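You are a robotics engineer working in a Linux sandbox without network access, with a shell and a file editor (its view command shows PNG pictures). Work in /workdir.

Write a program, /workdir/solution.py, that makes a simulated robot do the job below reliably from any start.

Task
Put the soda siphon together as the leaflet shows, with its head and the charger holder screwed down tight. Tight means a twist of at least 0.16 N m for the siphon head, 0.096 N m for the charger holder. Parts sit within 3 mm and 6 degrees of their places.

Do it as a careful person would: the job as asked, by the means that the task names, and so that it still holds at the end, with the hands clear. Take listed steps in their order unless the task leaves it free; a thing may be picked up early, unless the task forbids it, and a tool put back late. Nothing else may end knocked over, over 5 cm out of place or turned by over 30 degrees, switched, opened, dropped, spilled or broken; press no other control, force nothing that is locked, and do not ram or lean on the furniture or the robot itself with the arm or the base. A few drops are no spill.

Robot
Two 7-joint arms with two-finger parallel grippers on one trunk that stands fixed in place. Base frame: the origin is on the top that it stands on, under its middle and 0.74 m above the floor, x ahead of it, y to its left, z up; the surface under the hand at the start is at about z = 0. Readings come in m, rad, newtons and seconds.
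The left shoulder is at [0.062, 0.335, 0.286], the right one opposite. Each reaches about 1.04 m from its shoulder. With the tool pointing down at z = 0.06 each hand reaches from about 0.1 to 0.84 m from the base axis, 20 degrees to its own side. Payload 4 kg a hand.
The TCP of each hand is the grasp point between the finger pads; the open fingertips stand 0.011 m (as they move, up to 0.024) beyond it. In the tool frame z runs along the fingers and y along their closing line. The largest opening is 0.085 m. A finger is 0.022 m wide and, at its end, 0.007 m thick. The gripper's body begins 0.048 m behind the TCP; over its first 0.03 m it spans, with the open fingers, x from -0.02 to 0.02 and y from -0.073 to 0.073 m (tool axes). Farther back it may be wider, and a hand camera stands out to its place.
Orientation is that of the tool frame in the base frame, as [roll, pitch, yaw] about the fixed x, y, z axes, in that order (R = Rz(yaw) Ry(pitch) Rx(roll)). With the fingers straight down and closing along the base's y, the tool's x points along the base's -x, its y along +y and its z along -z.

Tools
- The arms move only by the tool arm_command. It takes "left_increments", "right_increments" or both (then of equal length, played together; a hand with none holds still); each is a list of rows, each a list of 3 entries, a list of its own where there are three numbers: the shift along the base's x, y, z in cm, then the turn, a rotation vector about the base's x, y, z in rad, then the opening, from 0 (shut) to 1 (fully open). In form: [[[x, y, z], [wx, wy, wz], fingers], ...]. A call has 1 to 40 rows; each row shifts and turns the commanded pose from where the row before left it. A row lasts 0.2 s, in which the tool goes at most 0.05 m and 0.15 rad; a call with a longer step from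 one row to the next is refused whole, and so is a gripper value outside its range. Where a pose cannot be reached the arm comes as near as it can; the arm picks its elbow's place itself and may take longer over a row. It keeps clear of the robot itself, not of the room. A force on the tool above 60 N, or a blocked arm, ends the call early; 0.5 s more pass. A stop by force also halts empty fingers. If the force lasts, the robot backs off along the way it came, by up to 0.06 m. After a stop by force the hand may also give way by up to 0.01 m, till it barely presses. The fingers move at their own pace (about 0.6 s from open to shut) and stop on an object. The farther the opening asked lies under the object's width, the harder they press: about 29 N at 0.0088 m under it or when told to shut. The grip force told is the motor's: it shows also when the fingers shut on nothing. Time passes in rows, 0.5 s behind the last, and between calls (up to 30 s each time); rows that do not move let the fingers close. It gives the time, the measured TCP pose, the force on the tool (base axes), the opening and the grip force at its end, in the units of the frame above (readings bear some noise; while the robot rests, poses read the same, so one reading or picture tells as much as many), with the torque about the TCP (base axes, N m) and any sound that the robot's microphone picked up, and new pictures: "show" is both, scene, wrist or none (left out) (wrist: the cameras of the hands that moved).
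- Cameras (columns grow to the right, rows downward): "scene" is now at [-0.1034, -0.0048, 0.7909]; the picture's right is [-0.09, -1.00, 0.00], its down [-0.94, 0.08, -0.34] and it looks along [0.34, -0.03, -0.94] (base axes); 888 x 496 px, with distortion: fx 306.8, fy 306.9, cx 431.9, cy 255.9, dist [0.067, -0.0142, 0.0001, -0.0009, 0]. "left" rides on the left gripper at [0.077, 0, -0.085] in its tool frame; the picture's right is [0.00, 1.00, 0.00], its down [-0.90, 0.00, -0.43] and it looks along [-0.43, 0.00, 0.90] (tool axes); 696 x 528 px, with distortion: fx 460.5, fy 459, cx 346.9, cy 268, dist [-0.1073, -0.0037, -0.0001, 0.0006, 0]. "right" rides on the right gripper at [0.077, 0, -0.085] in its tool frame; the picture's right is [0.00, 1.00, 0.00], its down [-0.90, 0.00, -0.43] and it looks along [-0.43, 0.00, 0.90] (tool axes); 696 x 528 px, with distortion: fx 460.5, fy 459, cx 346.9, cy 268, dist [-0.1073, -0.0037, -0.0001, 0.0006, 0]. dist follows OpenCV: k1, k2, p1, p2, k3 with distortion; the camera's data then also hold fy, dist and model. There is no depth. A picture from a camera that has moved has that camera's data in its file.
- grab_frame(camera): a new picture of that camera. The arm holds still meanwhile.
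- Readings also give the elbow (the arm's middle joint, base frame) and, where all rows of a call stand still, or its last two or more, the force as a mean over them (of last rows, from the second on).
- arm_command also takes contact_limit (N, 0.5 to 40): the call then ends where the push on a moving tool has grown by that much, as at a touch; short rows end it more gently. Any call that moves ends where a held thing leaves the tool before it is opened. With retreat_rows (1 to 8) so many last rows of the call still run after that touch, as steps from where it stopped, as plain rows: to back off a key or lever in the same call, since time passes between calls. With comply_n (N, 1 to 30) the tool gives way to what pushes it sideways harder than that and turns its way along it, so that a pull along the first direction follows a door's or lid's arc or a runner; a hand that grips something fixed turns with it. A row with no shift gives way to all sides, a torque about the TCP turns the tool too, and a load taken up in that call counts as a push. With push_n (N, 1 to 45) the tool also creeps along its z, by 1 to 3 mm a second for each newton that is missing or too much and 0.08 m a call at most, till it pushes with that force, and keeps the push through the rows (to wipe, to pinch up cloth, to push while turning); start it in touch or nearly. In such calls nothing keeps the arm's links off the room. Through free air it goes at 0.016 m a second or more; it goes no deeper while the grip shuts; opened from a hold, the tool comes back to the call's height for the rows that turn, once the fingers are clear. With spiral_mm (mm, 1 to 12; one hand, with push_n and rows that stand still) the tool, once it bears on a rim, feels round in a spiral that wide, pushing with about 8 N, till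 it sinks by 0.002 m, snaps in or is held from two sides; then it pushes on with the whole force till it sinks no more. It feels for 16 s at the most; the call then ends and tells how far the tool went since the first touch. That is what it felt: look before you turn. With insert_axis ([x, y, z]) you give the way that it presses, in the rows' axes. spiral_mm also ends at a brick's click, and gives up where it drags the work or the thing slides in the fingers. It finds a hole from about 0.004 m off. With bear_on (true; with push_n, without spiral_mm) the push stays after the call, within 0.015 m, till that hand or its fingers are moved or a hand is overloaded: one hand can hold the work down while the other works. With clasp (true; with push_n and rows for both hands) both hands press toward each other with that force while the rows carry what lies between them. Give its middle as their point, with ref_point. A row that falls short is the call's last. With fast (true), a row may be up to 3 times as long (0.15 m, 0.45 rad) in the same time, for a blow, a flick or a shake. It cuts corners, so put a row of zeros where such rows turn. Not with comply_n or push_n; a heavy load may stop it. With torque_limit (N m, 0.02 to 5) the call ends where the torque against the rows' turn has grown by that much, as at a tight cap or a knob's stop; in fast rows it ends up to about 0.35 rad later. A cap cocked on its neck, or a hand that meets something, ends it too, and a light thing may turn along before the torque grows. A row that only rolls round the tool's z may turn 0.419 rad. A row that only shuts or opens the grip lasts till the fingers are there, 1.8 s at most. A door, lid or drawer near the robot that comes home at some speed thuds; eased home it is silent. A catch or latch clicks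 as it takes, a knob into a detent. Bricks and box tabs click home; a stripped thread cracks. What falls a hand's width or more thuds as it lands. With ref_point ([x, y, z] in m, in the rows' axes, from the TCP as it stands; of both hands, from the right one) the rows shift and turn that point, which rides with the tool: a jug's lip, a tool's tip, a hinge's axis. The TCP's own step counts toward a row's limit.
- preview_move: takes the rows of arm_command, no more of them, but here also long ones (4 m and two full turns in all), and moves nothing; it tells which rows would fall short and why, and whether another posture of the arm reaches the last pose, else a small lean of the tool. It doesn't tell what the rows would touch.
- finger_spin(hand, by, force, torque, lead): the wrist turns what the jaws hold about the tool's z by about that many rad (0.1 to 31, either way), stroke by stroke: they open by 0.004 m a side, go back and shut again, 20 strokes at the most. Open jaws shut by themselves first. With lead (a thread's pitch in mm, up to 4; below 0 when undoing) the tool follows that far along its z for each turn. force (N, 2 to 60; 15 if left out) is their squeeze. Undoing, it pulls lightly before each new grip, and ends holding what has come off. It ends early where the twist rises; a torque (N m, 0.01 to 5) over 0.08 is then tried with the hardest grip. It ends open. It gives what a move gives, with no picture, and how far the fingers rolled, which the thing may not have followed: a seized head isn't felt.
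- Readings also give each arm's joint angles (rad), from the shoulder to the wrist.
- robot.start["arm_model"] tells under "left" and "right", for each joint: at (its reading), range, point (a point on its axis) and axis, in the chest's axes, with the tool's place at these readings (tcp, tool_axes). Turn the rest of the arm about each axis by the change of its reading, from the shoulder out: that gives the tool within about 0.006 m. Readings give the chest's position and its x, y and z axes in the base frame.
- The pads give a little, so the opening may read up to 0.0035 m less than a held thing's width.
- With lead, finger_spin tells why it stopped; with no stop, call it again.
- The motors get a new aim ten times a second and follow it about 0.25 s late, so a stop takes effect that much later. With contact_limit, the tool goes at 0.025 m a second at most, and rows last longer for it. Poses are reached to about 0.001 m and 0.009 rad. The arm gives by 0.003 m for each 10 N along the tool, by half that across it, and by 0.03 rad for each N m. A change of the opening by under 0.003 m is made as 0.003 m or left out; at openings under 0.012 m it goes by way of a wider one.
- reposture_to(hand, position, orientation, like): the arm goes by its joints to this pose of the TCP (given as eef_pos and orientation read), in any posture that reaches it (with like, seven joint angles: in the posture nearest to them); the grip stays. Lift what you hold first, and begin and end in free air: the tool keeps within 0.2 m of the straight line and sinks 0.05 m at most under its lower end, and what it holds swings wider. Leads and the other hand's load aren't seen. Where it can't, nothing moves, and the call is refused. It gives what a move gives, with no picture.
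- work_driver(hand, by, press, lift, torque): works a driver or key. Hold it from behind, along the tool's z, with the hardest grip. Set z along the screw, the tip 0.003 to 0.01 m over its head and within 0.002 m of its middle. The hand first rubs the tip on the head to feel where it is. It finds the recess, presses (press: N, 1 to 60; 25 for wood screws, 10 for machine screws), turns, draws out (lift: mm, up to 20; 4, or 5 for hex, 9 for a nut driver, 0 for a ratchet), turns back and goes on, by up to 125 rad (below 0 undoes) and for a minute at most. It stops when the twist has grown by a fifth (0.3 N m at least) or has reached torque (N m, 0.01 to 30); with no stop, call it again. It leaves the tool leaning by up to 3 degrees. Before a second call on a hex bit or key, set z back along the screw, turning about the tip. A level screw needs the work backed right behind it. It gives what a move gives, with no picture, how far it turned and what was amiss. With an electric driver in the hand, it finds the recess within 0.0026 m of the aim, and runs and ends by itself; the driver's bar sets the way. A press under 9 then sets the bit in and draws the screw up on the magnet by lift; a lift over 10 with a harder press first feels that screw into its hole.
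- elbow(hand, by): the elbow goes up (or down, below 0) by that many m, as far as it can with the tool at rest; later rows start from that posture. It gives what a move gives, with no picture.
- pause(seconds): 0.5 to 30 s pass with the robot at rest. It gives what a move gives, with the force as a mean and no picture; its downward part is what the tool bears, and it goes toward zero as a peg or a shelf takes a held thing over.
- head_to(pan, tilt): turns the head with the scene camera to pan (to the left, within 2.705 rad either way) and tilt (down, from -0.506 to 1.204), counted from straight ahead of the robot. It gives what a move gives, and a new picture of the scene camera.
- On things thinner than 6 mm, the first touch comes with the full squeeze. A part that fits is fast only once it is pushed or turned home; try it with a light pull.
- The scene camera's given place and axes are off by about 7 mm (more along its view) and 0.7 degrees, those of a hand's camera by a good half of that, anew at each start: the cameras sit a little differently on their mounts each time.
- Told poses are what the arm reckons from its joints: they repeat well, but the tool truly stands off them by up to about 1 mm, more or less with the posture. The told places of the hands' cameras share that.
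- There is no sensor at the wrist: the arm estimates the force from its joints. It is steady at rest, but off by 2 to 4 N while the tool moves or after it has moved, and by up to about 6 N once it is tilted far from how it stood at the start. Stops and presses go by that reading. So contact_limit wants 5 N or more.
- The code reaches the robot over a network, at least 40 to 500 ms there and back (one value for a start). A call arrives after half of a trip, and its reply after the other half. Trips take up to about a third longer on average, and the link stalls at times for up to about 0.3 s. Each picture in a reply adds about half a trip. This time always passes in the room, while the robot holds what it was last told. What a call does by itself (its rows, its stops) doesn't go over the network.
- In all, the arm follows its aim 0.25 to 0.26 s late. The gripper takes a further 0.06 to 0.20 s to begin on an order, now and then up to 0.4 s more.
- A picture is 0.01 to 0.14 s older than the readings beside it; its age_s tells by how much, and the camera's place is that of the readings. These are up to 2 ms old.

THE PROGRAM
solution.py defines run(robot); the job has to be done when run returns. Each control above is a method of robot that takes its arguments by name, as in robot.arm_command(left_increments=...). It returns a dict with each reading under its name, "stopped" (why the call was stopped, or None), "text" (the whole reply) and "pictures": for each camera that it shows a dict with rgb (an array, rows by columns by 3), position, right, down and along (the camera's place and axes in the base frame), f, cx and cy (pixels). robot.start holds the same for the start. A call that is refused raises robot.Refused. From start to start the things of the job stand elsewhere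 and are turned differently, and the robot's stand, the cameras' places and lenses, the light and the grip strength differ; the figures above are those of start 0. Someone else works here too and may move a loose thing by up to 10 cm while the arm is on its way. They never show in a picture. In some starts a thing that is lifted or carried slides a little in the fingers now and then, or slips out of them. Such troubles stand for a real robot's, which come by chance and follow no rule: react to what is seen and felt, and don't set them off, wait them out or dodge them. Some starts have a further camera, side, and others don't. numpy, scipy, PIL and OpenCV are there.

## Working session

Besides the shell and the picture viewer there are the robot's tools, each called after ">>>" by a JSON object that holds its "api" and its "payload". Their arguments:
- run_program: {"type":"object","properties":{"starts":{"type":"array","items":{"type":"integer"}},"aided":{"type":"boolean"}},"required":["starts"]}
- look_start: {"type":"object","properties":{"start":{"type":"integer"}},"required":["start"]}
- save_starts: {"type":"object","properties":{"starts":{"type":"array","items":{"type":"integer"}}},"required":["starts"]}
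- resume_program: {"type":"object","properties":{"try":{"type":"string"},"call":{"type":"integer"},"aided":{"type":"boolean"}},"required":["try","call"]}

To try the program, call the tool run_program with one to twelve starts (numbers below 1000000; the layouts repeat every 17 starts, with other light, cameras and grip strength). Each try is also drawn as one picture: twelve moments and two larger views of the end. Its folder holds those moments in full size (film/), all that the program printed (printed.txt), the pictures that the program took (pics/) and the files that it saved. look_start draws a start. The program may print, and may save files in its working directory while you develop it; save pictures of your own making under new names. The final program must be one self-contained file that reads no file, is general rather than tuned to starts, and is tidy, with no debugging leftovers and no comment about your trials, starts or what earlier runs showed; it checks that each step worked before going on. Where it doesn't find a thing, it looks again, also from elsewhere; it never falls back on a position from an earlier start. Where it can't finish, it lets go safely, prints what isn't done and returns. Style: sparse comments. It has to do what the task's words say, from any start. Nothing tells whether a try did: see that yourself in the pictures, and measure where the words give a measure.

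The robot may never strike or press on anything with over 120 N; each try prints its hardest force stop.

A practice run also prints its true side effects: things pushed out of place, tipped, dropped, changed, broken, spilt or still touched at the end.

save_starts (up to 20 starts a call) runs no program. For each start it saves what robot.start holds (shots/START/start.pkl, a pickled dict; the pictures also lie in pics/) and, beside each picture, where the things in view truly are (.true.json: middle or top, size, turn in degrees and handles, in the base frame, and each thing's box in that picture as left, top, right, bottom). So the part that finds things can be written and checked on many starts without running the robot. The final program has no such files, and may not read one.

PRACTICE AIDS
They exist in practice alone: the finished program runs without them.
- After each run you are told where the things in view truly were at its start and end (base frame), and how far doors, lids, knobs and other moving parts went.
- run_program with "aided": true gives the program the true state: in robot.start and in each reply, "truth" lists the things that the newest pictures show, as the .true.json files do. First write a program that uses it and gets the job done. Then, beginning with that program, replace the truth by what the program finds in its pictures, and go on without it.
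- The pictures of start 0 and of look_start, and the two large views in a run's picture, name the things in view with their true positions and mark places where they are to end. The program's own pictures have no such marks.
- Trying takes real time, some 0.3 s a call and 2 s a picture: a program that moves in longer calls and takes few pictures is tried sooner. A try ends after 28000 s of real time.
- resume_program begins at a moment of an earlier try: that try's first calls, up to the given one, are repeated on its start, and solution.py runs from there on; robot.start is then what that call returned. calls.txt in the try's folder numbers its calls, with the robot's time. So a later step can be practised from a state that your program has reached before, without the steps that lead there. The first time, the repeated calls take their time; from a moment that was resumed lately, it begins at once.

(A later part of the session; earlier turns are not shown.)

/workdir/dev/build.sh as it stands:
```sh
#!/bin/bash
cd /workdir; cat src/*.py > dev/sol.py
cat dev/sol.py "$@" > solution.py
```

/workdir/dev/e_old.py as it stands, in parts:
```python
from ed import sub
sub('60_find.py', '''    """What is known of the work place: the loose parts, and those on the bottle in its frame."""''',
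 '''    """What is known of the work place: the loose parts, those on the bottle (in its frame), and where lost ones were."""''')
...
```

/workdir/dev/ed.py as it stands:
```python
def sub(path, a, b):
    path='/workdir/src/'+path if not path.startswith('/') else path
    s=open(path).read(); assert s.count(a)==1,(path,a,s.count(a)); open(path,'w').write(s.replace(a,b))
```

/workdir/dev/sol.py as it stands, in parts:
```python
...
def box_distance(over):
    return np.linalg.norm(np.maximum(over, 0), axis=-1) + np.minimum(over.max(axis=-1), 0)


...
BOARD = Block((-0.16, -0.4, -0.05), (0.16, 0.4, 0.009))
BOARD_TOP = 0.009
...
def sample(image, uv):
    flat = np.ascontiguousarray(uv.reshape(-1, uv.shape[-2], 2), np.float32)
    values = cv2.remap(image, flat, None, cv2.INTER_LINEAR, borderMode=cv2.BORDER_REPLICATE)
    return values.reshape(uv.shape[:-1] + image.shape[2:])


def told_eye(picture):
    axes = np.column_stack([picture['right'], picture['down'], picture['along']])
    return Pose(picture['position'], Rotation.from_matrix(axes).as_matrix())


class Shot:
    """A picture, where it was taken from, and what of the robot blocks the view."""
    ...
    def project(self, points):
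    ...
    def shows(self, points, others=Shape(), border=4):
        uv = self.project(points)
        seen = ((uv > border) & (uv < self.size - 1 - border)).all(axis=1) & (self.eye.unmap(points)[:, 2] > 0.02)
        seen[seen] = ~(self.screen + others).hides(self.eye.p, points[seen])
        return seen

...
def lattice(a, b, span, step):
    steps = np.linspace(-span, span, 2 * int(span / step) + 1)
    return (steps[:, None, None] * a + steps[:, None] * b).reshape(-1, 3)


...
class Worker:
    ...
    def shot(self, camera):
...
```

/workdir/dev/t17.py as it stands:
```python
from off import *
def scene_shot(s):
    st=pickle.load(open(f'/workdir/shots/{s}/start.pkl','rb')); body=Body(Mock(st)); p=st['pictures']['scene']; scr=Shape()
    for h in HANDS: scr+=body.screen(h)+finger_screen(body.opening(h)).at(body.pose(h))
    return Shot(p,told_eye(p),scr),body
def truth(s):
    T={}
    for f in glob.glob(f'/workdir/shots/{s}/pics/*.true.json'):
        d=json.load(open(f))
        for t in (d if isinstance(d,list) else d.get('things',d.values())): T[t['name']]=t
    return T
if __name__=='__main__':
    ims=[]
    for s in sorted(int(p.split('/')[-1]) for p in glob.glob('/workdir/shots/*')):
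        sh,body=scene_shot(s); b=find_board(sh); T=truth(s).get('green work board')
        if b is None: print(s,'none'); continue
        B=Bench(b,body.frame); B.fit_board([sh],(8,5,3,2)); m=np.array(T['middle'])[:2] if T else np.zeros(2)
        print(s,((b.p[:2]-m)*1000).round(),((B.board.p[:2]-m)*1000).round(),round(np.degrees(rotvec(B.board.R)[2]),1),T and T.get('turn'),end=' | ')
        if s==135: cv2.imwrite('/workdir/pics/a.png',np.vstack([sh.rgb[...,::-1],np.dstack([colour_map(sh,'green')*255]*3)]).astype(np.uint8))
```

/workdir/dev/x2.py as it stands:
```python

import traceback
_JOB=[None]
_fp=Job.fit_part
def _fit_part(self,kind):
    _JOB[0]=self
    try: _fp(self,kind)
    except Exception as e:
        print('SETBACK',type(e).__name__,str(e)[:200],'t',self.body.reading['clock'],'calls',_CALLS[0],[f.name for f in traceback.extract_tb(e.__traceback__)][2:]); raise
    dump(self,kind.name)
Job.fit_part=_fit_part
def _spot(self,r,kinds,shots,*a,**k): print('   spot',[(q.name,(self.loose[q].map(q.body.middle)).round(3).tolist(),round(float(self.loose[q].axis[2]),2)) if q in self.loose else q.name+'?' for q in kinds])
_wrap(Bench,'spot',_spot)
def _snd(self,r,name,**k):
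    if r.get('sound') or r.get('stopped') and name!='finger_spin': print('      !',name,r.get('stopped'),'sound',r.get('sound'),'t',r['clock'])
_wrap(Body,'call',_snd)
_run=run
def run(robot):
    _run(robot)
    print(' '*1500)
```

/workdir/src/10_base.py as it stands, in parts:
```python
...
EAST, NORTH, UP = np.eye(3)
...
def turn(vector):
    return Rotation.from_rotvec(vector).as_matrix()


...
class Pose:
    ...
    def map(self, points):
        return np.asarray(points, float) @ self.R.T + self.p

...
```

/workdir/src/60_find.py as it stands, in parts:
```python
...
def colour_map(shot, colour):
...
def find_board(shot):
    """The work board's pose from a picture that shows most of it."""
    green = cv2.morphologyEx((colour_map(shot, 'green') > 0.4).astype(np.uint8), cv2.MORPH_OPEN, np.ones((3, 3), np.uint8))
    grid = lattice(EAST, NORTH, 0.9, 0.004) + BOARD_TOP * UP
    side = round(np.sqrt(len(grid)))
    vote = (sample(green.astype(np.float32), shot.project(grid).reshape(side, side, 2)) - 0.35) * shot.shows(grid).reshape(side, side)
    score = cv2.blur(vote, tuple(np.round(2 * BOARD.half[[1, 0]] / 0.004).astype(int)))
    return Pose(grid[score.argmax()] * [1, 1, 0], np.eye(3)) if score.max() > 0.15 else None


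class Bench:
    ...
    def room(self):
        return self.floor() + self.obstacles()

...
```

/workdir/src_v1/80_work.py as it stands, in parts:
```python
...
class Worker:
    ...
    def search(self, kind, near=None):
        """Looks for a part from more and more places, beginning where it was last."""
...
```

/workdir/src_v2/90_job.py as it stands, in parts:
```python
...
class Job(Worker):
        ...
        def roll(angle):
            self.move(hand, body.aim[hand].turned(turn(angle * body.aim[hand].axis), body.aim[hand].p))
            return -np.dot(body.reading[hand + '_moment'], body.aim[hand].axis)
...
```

View /workdir/pics/a.png

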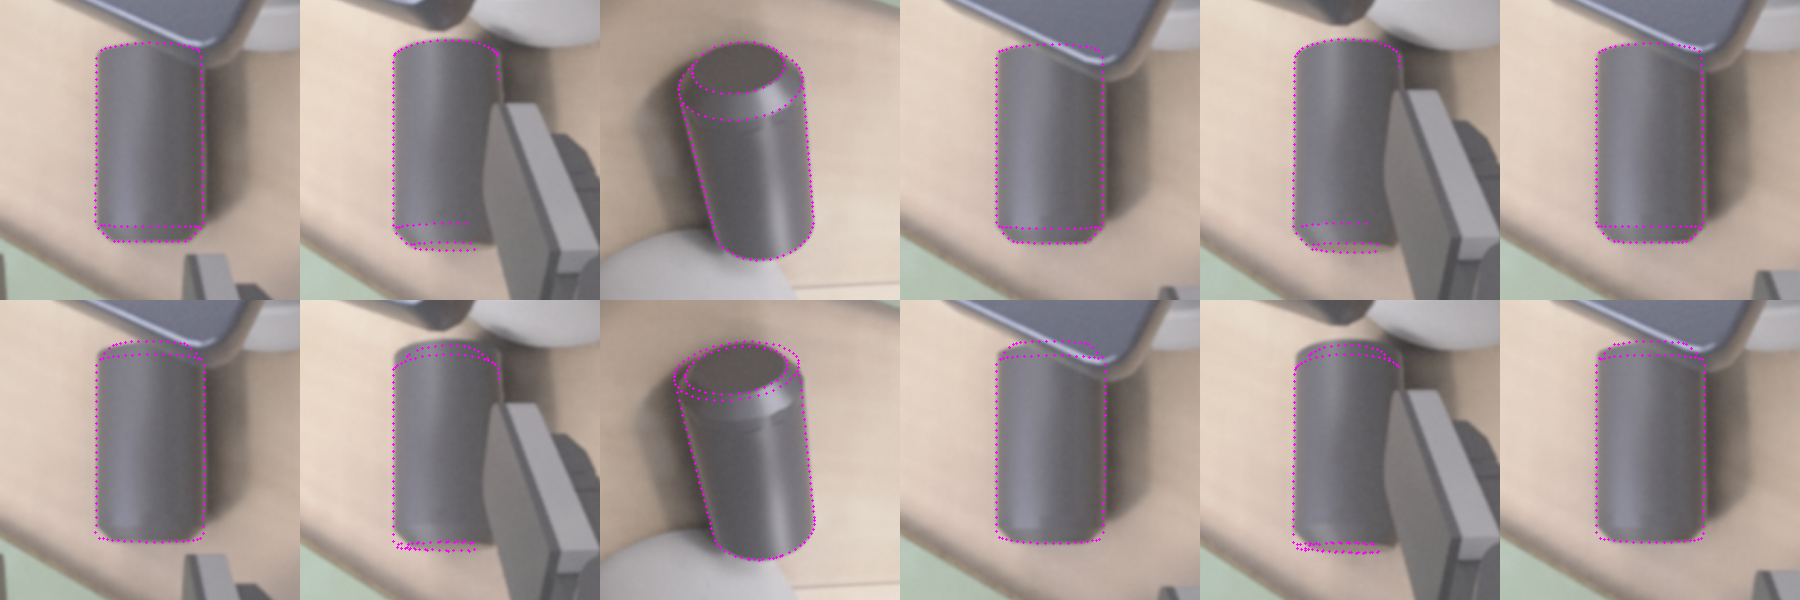

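```bash
cd /workdir/dev && sed -i "s/T\['middle'\]/T['centre']/; s/T.get('turn')/T.get('yaw')/" t17.py && python3 t17.py
```

```text
0 [-7.  2.] [-6.  0.] 0.3 -90.0 | 1 [9. 6.] [9. 2.] -0.5 -90.0 | 2 [-1.  2.] [-1. -2.] 0.1 -90.0 | 3 [ 1. 18.] [ 1. 16.] -0.2 -90.0 | 4 [ 3. -4.] [1. 4.] 0.4 -90.0 | 5 [-1. 16.] [-3. 15.] 0.0 -90.0 | 6 [17.  6.] [14.  5.] 0.1 -90.0 | 7 [ 3. 10.] [2. 8.] 0.6 -90.0 | 8 [9. 8.] [8. 5.] 0.1 -90.0 | 9 [-11.   2.] [-12.   1.] 0.2 -90.0 | 10 [-1.  8.] [-4.  5.] -0.5 -90.0 | 11 [ 3. -4.] [ 2. -6.] -1.2 -90.0 | 12 [ 1. -6.] [-2. -9.] 0.2 -90.0 | 13 [ 3. -7.] [ 1. -7.] 0.5 -89.0 | 14 [3. 8.] [1. 7.] -0.4 -90.0 | 15 [ 1. -2.] [-0. -4.] -0.2 -90.0 | 16 [-15.  -6.] [-13.  -1.] 0.1 -90.0 | 135 [  -7. -266.] [   4. -260.] 1.5 -90.0 | 141 [11. 12.] [9. 9.] -0.7 -90.0 | 142 [-3. 10.] [-5.  8.] -0.4 -90.0 | 143 [ 7. 14.] [ 3. 12.] -0.4 -90.0 | 144 [-15.  -0.] [-15.  -4.] -0.1 -90.0 | 145 [ 1. 14.] [ 1. 10.] 0.1 -90.0 | 146 [ -1. -12.] [ -6. -15.] 1.0 -90.0 | 147 [-5. -8.] [ -3. -11.] -0.3 -90.0 | 148 [-7. 10.] [-7.  7.] -0.6 -90.0 | 149 [-1.  1.] [-1. -3.] 1.3 -89.0 | 150 [15. -8.] [  9. -15.] -0.1 -90.0 | 151 [ 9. -6.] [ 7. -5.] -0.2 -90.0 | 152 [ 5. -2.] [ 4. -2.] -0.4 -90.0 | 153 [13. -2.] [12. -6.] 0.2 -90.0 | 154 [ 5. 10.] [ 1. 10.] 0.0 -90.0 | 155 [-13.  14.] [-14.  12.] 0.9 -90.0 | 156 [ 5. 10.] [4. 6.] 0.3 -90.0 | 157 [11. 12.] [10.  7.] -0.5 -90.0 | 158 [11.  0.] [9. 2.] 0.2 -90.0 | 159 [ 5. 14.] [-0. 15.] 0.4 -90.0 | 
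```

View /workdir/pics/a.png

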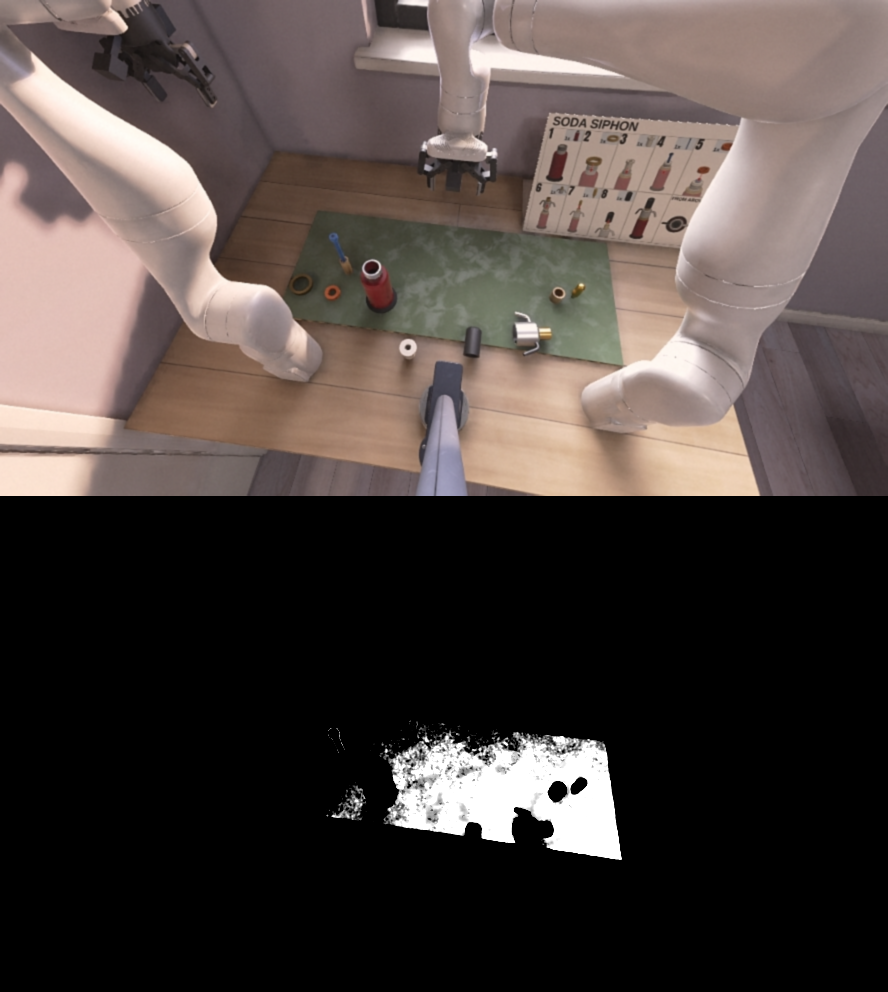

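```bash
cd /workdir/dev && cat > t18.py <<'EOF'
from t17 import *
ims=[]
for s in sorted(int(p.split('/')[-1]) for p in glob.glob('/workdir/shots/*')):
    sh,body=scene_shot(s); m=np.array(truth(s)['green work board']['centre'])*[1,1,0]
    grid=lattice(EAST,NORTH,0.9,0.004)+BOARD_TOP*UP; side=round(np.sqrt(len(grid)))
    rgb=sample(sh.rgb,sh.project(grid).reshape(side,side,2)).reshape(-1,3)+10; vis=sh.shows(grid,body.frame)
    g=np.log(rgb[:,1]/rgb[:,0]); off=box_distance(np.abs(grid-m)[:,:2]-BOARD.half[:2])
    q=lambda v,p:np.percentile(v,p).round(2)
    print(s,'in',q(g[vis&(off<-0.02)],[10,50,90]),'band',q(g[vis&(off>0.02)&(off<0.1)],[10,50,90,97]),'all',q(g[vis],[25,50,75,95]))
    if s>130: ims.append(np.clip(128+500*g*vis,0,255).reshape(side,side)[::-2,::-2].astype(np.uint8))
cv2.imwrite('/workdir/pics/a.png',np.vstack([np.hstack(ims[i:i+5]) for i in range(0,20,5)]))
EOF
python3 t18.py | awk 'NR%2==0 || $1==135'
```

```text
1 in [0.04 0.12 0.14] band [-0.14 -0.11 -0.01  0.  ] all [-0.08 -0.05 -0.01  0.13]
3 in [0.02 0.07 0.09] band [-0.17 -0.14 -0.05 -0.05] all [-0.12 -0.08 -0.05  0.08]
5 in [-0.01  0.08  0.1 ] band [-0.17 -0.14 -0.07 -0.06] all [-0.11 -0.09 -0.07  0.09]
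7 in [0.04 0.07 0.08] band [-0.18 -0.16 -0.07 -0.05] all [-0.16 -0.09 -0.06  0.08]
9 in [0.11 0.14 0.16] band [-0.12 -0.07 -0.01 -0.01] all [-0.07 -0.03 -0.01  0.15]
11 in [0.1  0.12 0.14] band [-0.16 -0.11 -0.05 -0.04] all [-0.1  -0.07 -0.05  0.13]
13 in [0.11 0.13 0.14] band [-0.12 -0.1  -0.01 -0.  ] all [-0.09 -0.04 -0.01  0.13]
15 in [0.02 0.09 0.12] band [-0.18 -0.13 -0.07 -0.06] all [-0.11 -0.08 -0.06  0.1 ]
135 in [-0.04  0.03  0.06] band [-0.25 -0.2  -0.13 -0.12] all [-0.19 -0.15 -0.12  0.04]
142 in [0.01 0.09 0.11] band [-0.15 -0.13 -0.03 -0.02] all [-0.1  -0.06 -0.04  0.1 ]
144 in [0.06 0.09 0.11] band [-0.16 -0.12 -0.03 -0.01] all [-0.09 -0.06 -0.03  0.1 ]
146 in [0.08 0.11 0.13] band [-0.16 -0.12 -0.04 -0.  ] all [-0.11 -0.08 -0.05  0.12]
148 in [0.08 0.1  0.11] band [-0.16 -0.13 -0.06 -0.05] all [-0.12 -0.08 -0.05  0.1 ]
150 in [0.09 0.12 0.14] band [-0.12 -0.1  -0.04 -0.02] all [-0.09 -0.04 -0.02  0.13]
152 in [0.05 0.13 0.15] band [-0.12 -0.09 -0.02 -0.01] all [-0.09 -0.05 -0.02  0.14]
154 in [0.07 0.14 0.16] band [-0.13 -0.09 -0.04 -0.03] all [-0.09 -0.05 -0.02  0.15]
156 in [0.08 0.12 0.14] band [-0.14 -0.1  -0.03 -0.02] all [-0.09 -0.05 -0.02  0.13]
158 in [0.   0.09 0.11] band [-0.15 -0.13 -0.06 -0.03] all [-0.11 -0.06 -0.03  0.1 ]
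```

View /workdir/pics/a.png

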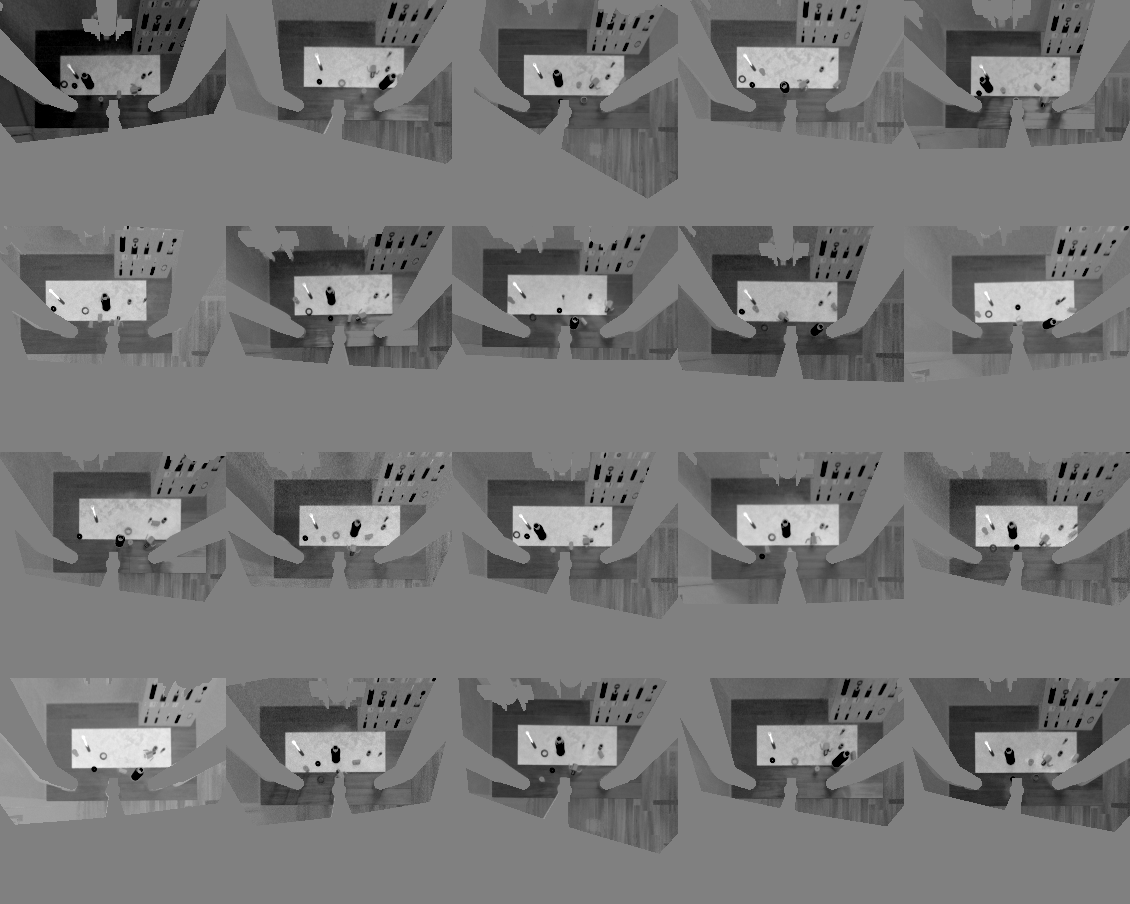

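```bash
cd /workdir && cat > /tmp/e.py <<'EOF'
from ed import sub
sub('60_find.py', '''    """The work board's pose from a picture that shows most of it."""
    green = cv2.morphologyEx((colour_map(shot, 'green') > 0.4).astype(np.uint8), cv2.MORPH_OPEN, np.ones((3, 3), np.uint8))
''', '''    """The work board's pose from a picture that shows most of it. It is greener than the rest of the room."""
''')
sub('60_find.py', '''    vote = (sample(green.astype(np.float32), shot.project(grid).reshape(side, side, 2)) - 0.35) * shot.shows(grid).reshape(side, side)
''', '''    rgb, seen = sample(shot.rgb, shot.project(grid).reshape(side, side, 2)) + 10, shot.shows(grid).reshape(side, side)
    green = np.log(rgb[..., 1] / rgb[..., 0])
    vote = ((green > np.median(green[seen]) + 0.07) - 0.35) * seen
''')
EOF
PYTHONPATH=dev python3 /tmp/e.py && dev/build.sh dev/dbg.py dev/x2.py && cd dev && python3 t17.py; python3 - <<'EOF'
import cv2,numpy as np
ims=[cv2.imread(f'/workdir/runs/028_start{s}/film.png') for s in (132,138)]
cv2.imwrite('/workdir/pics/a.png',np.vstack([i[600:] for i in ims]))
EOF
```

```text
0 [-3.  2.] [-6.  0.] 0.3 -90.0 | 1 [9. 2.] [9. 2.] -0.5 -90.0 | 2 [-5. -2.] [-1. -2.] 0.1 -90.0 | 3 [ 1. 18.] [ 1. 16.] -0.2 -90.0 | 4 [-1. -4.] [1. 4.] 0.4 -90.0 | 5 [-1. 16.] [-3. 15.] 0.0 -90.0 | 6 [17.  6.] [14.  5.] 0.1 -90.0 | 7 [ 3. 10.] [2. 8.] 0.6 -90.0 | 8 [9. 8.] [8. 5.] 0.1 -90.0 | 9 [-11.   2.] [-12.   1.] 0.2 -90.0 | 10 [-5.  8.] [-4.  5.] -0.5 -90.0 | 11 [ 3. -4.] [ 2. -6.] -1.2 -90.0 | 12 [ 1. -6.] [-2. -9.] 0.2 -90.0 | 13 [ 3. -7.] [ 1. -7.] 0.5 -89.0 | 14 [3. 8.] [1. 7.] -0.4 -90.0 | 15 [ 1. -2.] [-0. -4.] -0.2 -90.0 | 16 [-15.   2.] [-13.  -1.] 0.1 -90.0 | 135 [-3. -2.] [-4. -0.] 0.4 -90.0 | 141 [11. 12.] [9. 9.] -0.7 -90.0 | 142 [-3. 10.] [-5.  8.] -0.4 -90.0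 | 143 [ 7. 14.] [ 3. 12.] -0.4 -90.0 | 144 [-15.  -4.] [-15.  -4.] -0.2 -90.0 | 145 [ 1. 14.] [ 1. 10.] 0.1 -90.0 | 146 [ -1. -12.] [ -6. -15.] 1.0 -90.0 | 147 [-5. -8.] [ -3. -11.] -0.3 -90.0 | 148 [-7. 10.] [-7.  7.] -0.6 -90.0 | 149 [-1.  1.] [-1. -3.] 1.3 -89.0 | 150 [15. -8.] [  9. -15.] -0.1 -90.0 | 151 [ 9. -6.] [ 7. -5.] -0.2 -90.0 | 152 [ 5. -2.] [ 4. -2.] -0.4 -90.0 | 153 [17. -2.] [12. -6.] 0.2 -90.0 | 154 [ 9. 10.] [1. 9.] 0.0 -90.0 | 155 [-13.  10.] [-11.  12.] 0.7 -90.0 | 156 [ 5. 10.] [4. 6.] 0.3 -90.0 | 157 [11. 12.] [10.  7.] -0.5 -90.0 | 158 [11.  0.] [9. 2.] 0.2 -90.0 | 159 [ 5. 14.] [-0. 15.] 0.4 -90.0 | 
```

View /workdir/pics/a.png

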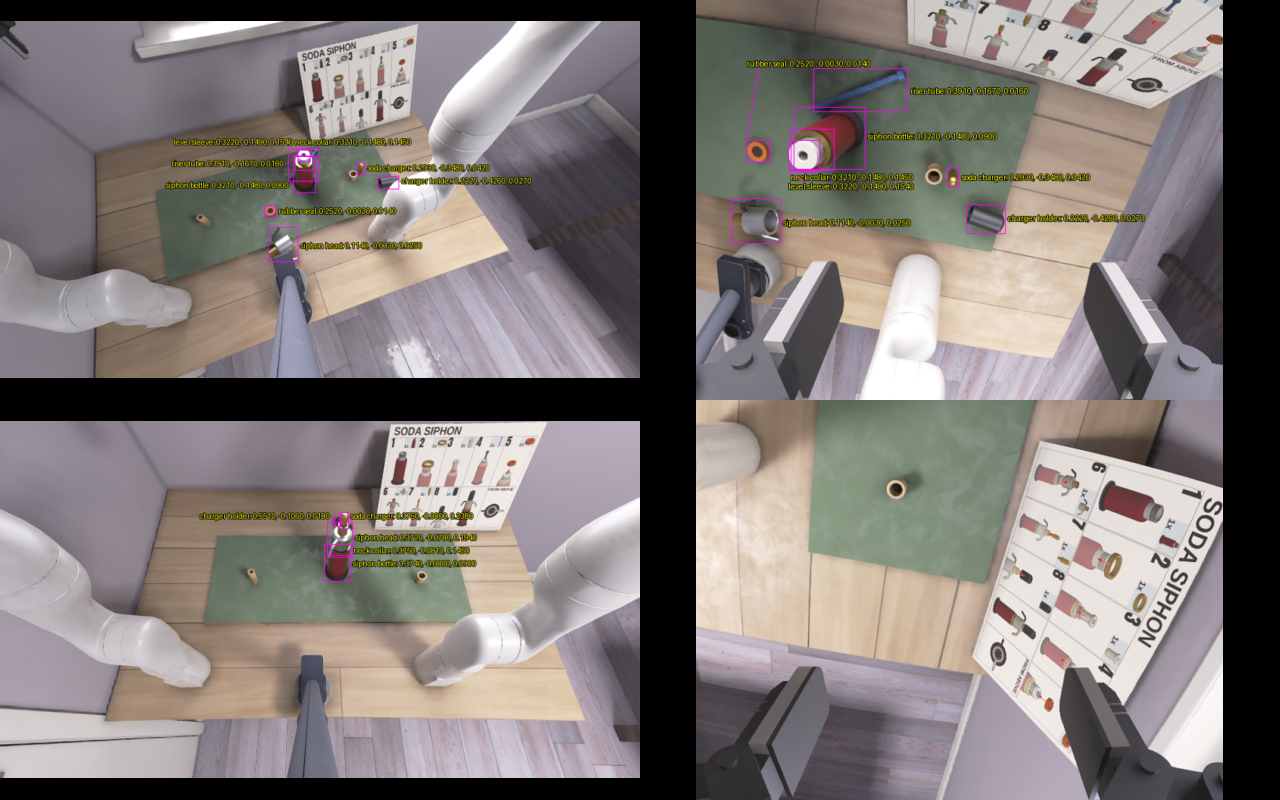

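```bash
cd /workdir/dev && cat > t19.py <<'EOF'
from t17 import *
for s in range(17):
    T=truth(s); b=T['green work board']; l=T.get('siphon leaflet')
    if s==0: print([k for k in T]); print(l); print(b)
    if l: print(s,b['centre'][:2],b['yaw'],(np.array(l['centre'])-b['centre'])[:2].round(3),l['size'],l['yaw'],l['tilt'],l['foot_top_z'])
EOF
python3 t19.py; python3 - <<'EOF'
import cv2,numpy as np,glob
fs=sorted(glob.glob('/workdir/shots/1[345]*/pics/000_side.png'))
print(len(fs),cv2.imread(fs[0]).shape)
ims=[cv2.resize(cv2.imread(f),(640,400)) for f in fs[:4]]
cv2.imwrite('/workdir/pics/a.png',np.vstack([np.hstack(ims[:2]),np.hstack(ims[2:4])]))
EOF
```

```text
['siphon bottle', 'neck collar', 'level sleeve', 'riser tube', 'rubber seal', 'soda charger', 'siphon head', 'charger holder', 'green work board', 'siphon leaflet']
{'name': 'siphon leaflet', 'centre': [0.577, -0.368, 0.133], 'size': [0.42, 0.193, 0.265], 'yaw': -90.0, 'tilt': 0, 'foot_top_z': [0.0, 0.265]}
{'name': 'green work board', 'centre': [0.307, 0.022, 0.035], 'size': [0.8, 0.32, 0.069], 'yaw': -90.0, 'tilt': 0, 'foot_top_z': [0.0, 0.069], 'box': [-23, -29, 346, 90]}
0 [0.307, 0.022] -90.0 [ 0.27 -0.39] [0.42, 0.193, 0.265] -90.0 0 [0.0, 0.265]
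1 [0.307, -0.078] -90.0 [ 0.278 -0.372] [0.42, 0.193, 0.265] -89.0 0 [0.0, 0.265]
2 [0.357, -0.078] -90.0 [ 0.276 -0.355] [0.42, 0.193, 0.265] -92.0 0 [0.0, 0.265]
5 [0.357, -0.128] -90.0 [ 0.28  -0.382] [0.42, 0.193, 0.265] -90.0 0 [0.0, 0.265]
7 [0.357, 0.022] -90.0 [ 0.277 -0.277] [0.42, 0.193, 0.265] -91.0 0 [0.0, 0.265]
9 [0.307, 0.122] -90.0 [ 0.278 -0.356] [0.42, 0.193, 0.265] -90.0 0 [0.0, 0.265]
11 [0.357, 0.072] -90.0 [ 0.27 -0.39] [0.42, 0.193, 0.265] -90.0 0 [0.0, 0.265]
13 [0.301, -0.057] -89.0 [ 0.276 -0.384] [0.42, 0.193, 0.265] -90.0 0 [0.0, 0.265]
14 [0.357, -0.128] -90.0 [ 0.277 -0.376] [0.42, 0.193, 0.265] -89.0 0 [0.0, 0.265]
11 (440, 552, 3)
```

View /workdir/pics/a.png

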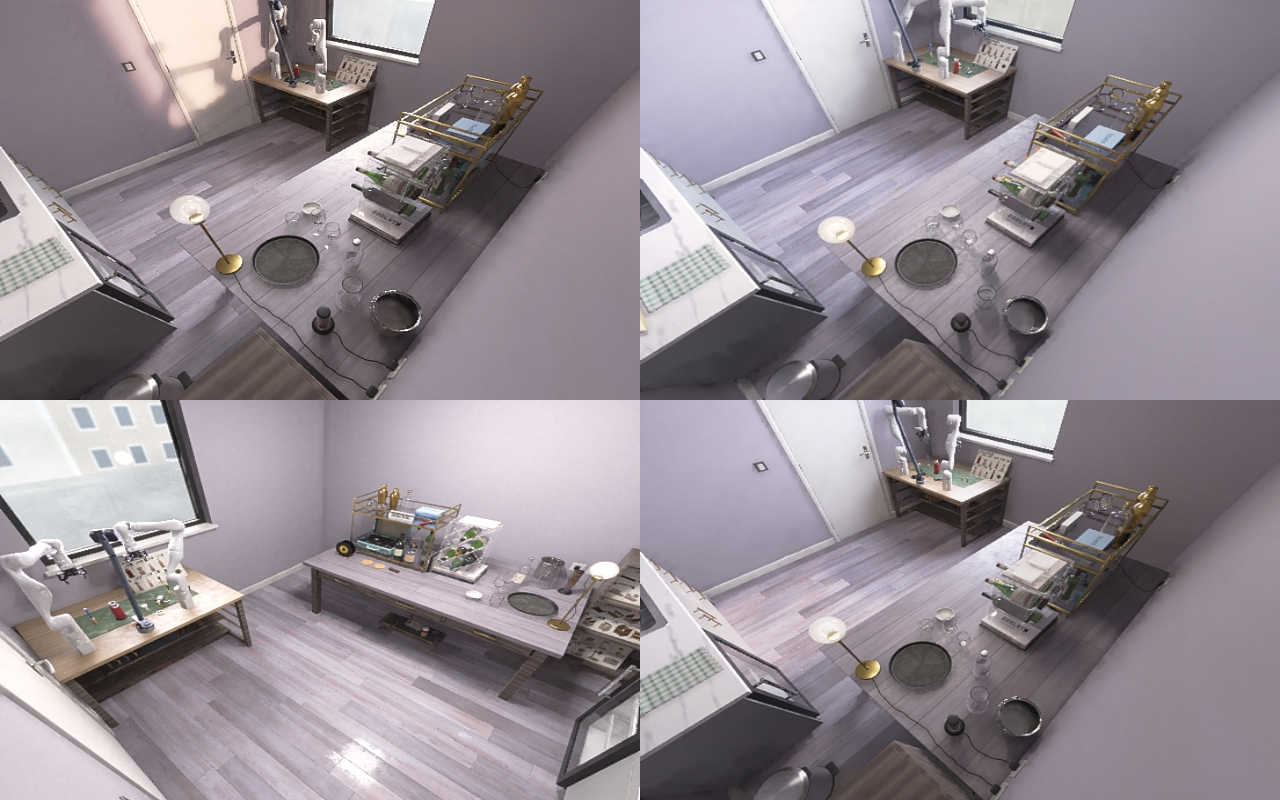

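```bash
cd /workdir && python3 - <<'EOF'
import glob,re
for d in sorted(glob.glob('runs/02[1378]_*')):
    L=open(d+'/printed.txt').read().split('\n'); kind=None; bottle=None
    for i,l in enumerate(L):
        m=re.search(r'reach (\w+)',l)
        if m and not 'SETBACK' in l: kind=m[1]
        if 'SETBACK' in l and ('left the' in l):
            nxt=next((x for x in L[i+1:] if f"('{kind}'" in x or 'DUMP' in x),'')
            n=sum(1 for x in L[i+1:L.index(nxt,i+1)] if 'spot' in x) if nxt else -1
            print(d[5:],kind,re.findall(r"'(\w+)'\]",l),re.findall(r"\['(\w+)'",l),nxt.strip()[:70],'looks',n)
EOF
grep -c . runs/028_start1*/printed.txt | tr '\n' ' '; grep -h SETBACK runs/028_start1{29,30,31,33,34,36,37,39,40}/printed.txt | cut -c1-150
```

```text
021_start103 head ['move'] ['seat'] spot [('head', [0.174, -0.201, 0.048], 1.0)] looks 0
021_start106 collar ['move'] ['seat'] spot [('collar', [0.285, 0.154, 0.015], 1.0)] looks 0
021_start109 sleeve ['move'] ['seat'] spot [('sleeve', [0.307, 0.208, 0.034], 1.0)] looks 0
021_start109 holder ['move'] ['seat'] spot [('holder', [0.215, -0.357, 0.027], 0.02)] looks 0
021_start109 holder ['swing_to'] ['seat'] spot [('holder', [0.273, -0.322, 0.027], -0.02)] looks 0
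021_start109 holder ['swing_to'] ['seat'] spot [('holder', [0.246, -0.192, 0.028], -0.02)] looks 0
023_start108 collar ['swing_to'] ['seat'] spot [('collar', [0.126, -0.089, 0.01], 0.98)] looks 0
023_start108 collar ['move'] ['pick'] spot [('collar', [0.127, -0.088, 0.01], 1.0)] looks 0
023_start108 holder ['move'] ['seat'] spot [('holder', [0.233, -0.444, 0.027], -0.03)] looks 0
023_start111 holder ['swing_to'] ['seat'] spot [('holder', [0.337, 0.302, 0.027], 0.01)] looks 0
023_start114 bottle ['move'] ['ready_bottle'] spot [('bottle', [0.23, -0.116, 0.089], 1.0)] looks 0
023_start114 collar ['move'] ['seat'] DUMP collar 174.8 calls 91 looks 0
023_start114 sleeve ['swing_to'] ['seat'] spot [('sleeve', [0.229, 0.231, 0.034], 1.0)] looks 0
023_start115 seal ['move'] ['pick'] spot [('seal', [0.27, 0.038, 0.014], 1.0)] looks 0
027_start117 collar ['move'] ['seat'] spot [('collar', [0.228, 0.029, 0.015], 1.0)] looks 0
027_start117 holder ['move'] ['seat'] spot [('holder', [0.271, -0.221, 0.028], 0.02)] looks 0
027_start118 seal ['swing_to'] ['seat'] spot [('seal', [0.281, 0.237, 0.014], 1.0)] looks 0
027_start120 charger ['swing_to'] ['seat'] spot [('charger', [0.394, -0.144, 0.018], -0.01)] looks 0
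027_start124 bottle ['move'] ['ready_bottle'] spot [('bottle', [0.353, 0.002, 0.09], 1.0)] looks 1
027_start127 bottle ['move'] ['ready_bottle'] spot [('bottle', [0.227, 0.206, 0.09], 1.0)] looks 0
027_start127 bottle ['move'] ['ready_bottle'] spot [('bottle', [0.252, 0.186, 0.09], 1.0)] looks 0
027_start127 collar ['swing_to'] ['seat'] spot [('collar', [0.122, -0.002, 0.008], 1.0)] looks 0
028_start130 holder ['swing_to'] ['seat'] spot [('holder', [0.264, -0.081, 0.028], -0.01)] looks 0
028_start132 tube ['swing_to'] ['seat'] spot [('tube', [0.396, -0.175, 0.017], 0.04)] looks 0
028_start138 holder ['swing_to'] ['seat'] spot [('holder', [0.548, -0.099, 0.024], 0.02)] looks 21
runs/028_start129/printed.txt:124 runs/028_start130/printed.txt:135 runs/028_start131/printed.txt:137 runs/028_start132/printed.txt:76 runs/028_start133/printed.txt:149 runs/028_start134/printed.txt:139 runs/028_start135/printed.txt:166 runs/028_start136/printed.txt:129 runs/028_start137/printed.txt:126 runs/028_start138/printed.txt:510 runs/028_start139/printed.txt:132 runs/028_start140/printed.txt:137 SETBACK Setback no room at the collar t 118.7 calls 56 ['pick', 'g', 'reach']
SETBACK Setback stopped (left hand): the held thing left the tool; the commanded pose is now the measured one t 794.4 calls 369 ['seat', 'bring', 'swi
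SETBACK Setback the holder needs another grip t 650.2 calls 365 ['seat']
SETBACK Setback the head is not where it was t 398.4 calls 250 ['seat', 'look_over', 'forget']
SETBACK Blocked no clear way for the left arm t 253.7 calls 200 ['pick', 'g', 'reach', 'go', 'travel', 'route']
SETBACK Setback no room at the bottle t 357.3 calls 250 ['screw', 'g', 'reach']
SETBACK Setback the holder needs another grip t 628.4 calls 368 ['seat']
SETBACK Blocked no clear way for the right arm t 111.0 calls 76 ['pick', 'g', 'reach', 'go', 'travel', 'route']
SETBACK Setback the holder needs another grip t 678.0 calls 350 ['seat']
SETBACK Setback the head needs another grip t 308.7 calls 209 ['seat']
SETBACK Setback the holder needs another grip t 662.6 calls 363 ['seat']
SETBACK Setback the holder is not where it was t 654.4 calls 328 ['pick', 'g', 'reach', 'look_at', 'forget']
```

```bash
cd /workdir/dev && cat > t20.py <<'EOF'
from t17 import *
ims=[]
for s in (0,2,7,11,13,14):
    sh,body=scene_shot(s); l=truth(s)['siphon leaflet']; P=Pose(np.array(l['centre'])*[1,1,0],turn(np.radians(l['yaw']+90)*UP))
    st=body.robot.start
    for cam in ('scene','right'):
        p=st['pictures'][cam]; sh=Shot(p,told_eye(p))
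        im=np.ascontiguousarray((255*(sh.rgb/255)**0.7).astype(np.uint8)[...,::-1])
        c=np.array([(-0.0965,0.21,0.005),(-0.0965,-0.21,0.005),(0.047,-0.21,0.265),(0.047,0.21,0.265)])
        b=np.array([(-0.0965,0.21,0.0),(-0.0965,-0.21,0.0),(0.0965,-0.21,0.0),(0.0965,0.21,0.0)])
        for cc,col in ((c,(255,0,255)),(b,(255,255,0))):
            for a,e in zip(cc,np.roll(cc,1,0)):
                for u in sh.project(P.map(np.linspace(a,e,30))):
                    if np.abs(u).max()<2000: cv2.circle(im,(int(u[0]),int(u[1])),1,col,-1)
        if cam=='scene':
            u=sh.project(P.map([0,0.05,0.1])); M=np.array([[1.5,0,200-1.5*u[0]],[0,1.5,150-1.5*u[1]]]); ims.append(cv2.warpAffine(im,M,(400,300)))
        else: ims.append(cv2.resize(im,(400,300)))
cv2.imwrite('/workdir/pics/a.png',np.vstack([np.hstack(ims[i:i+4]) for i in (0,4,8)]))
EOF
python3 t20.py
```

```text
(no output)
```

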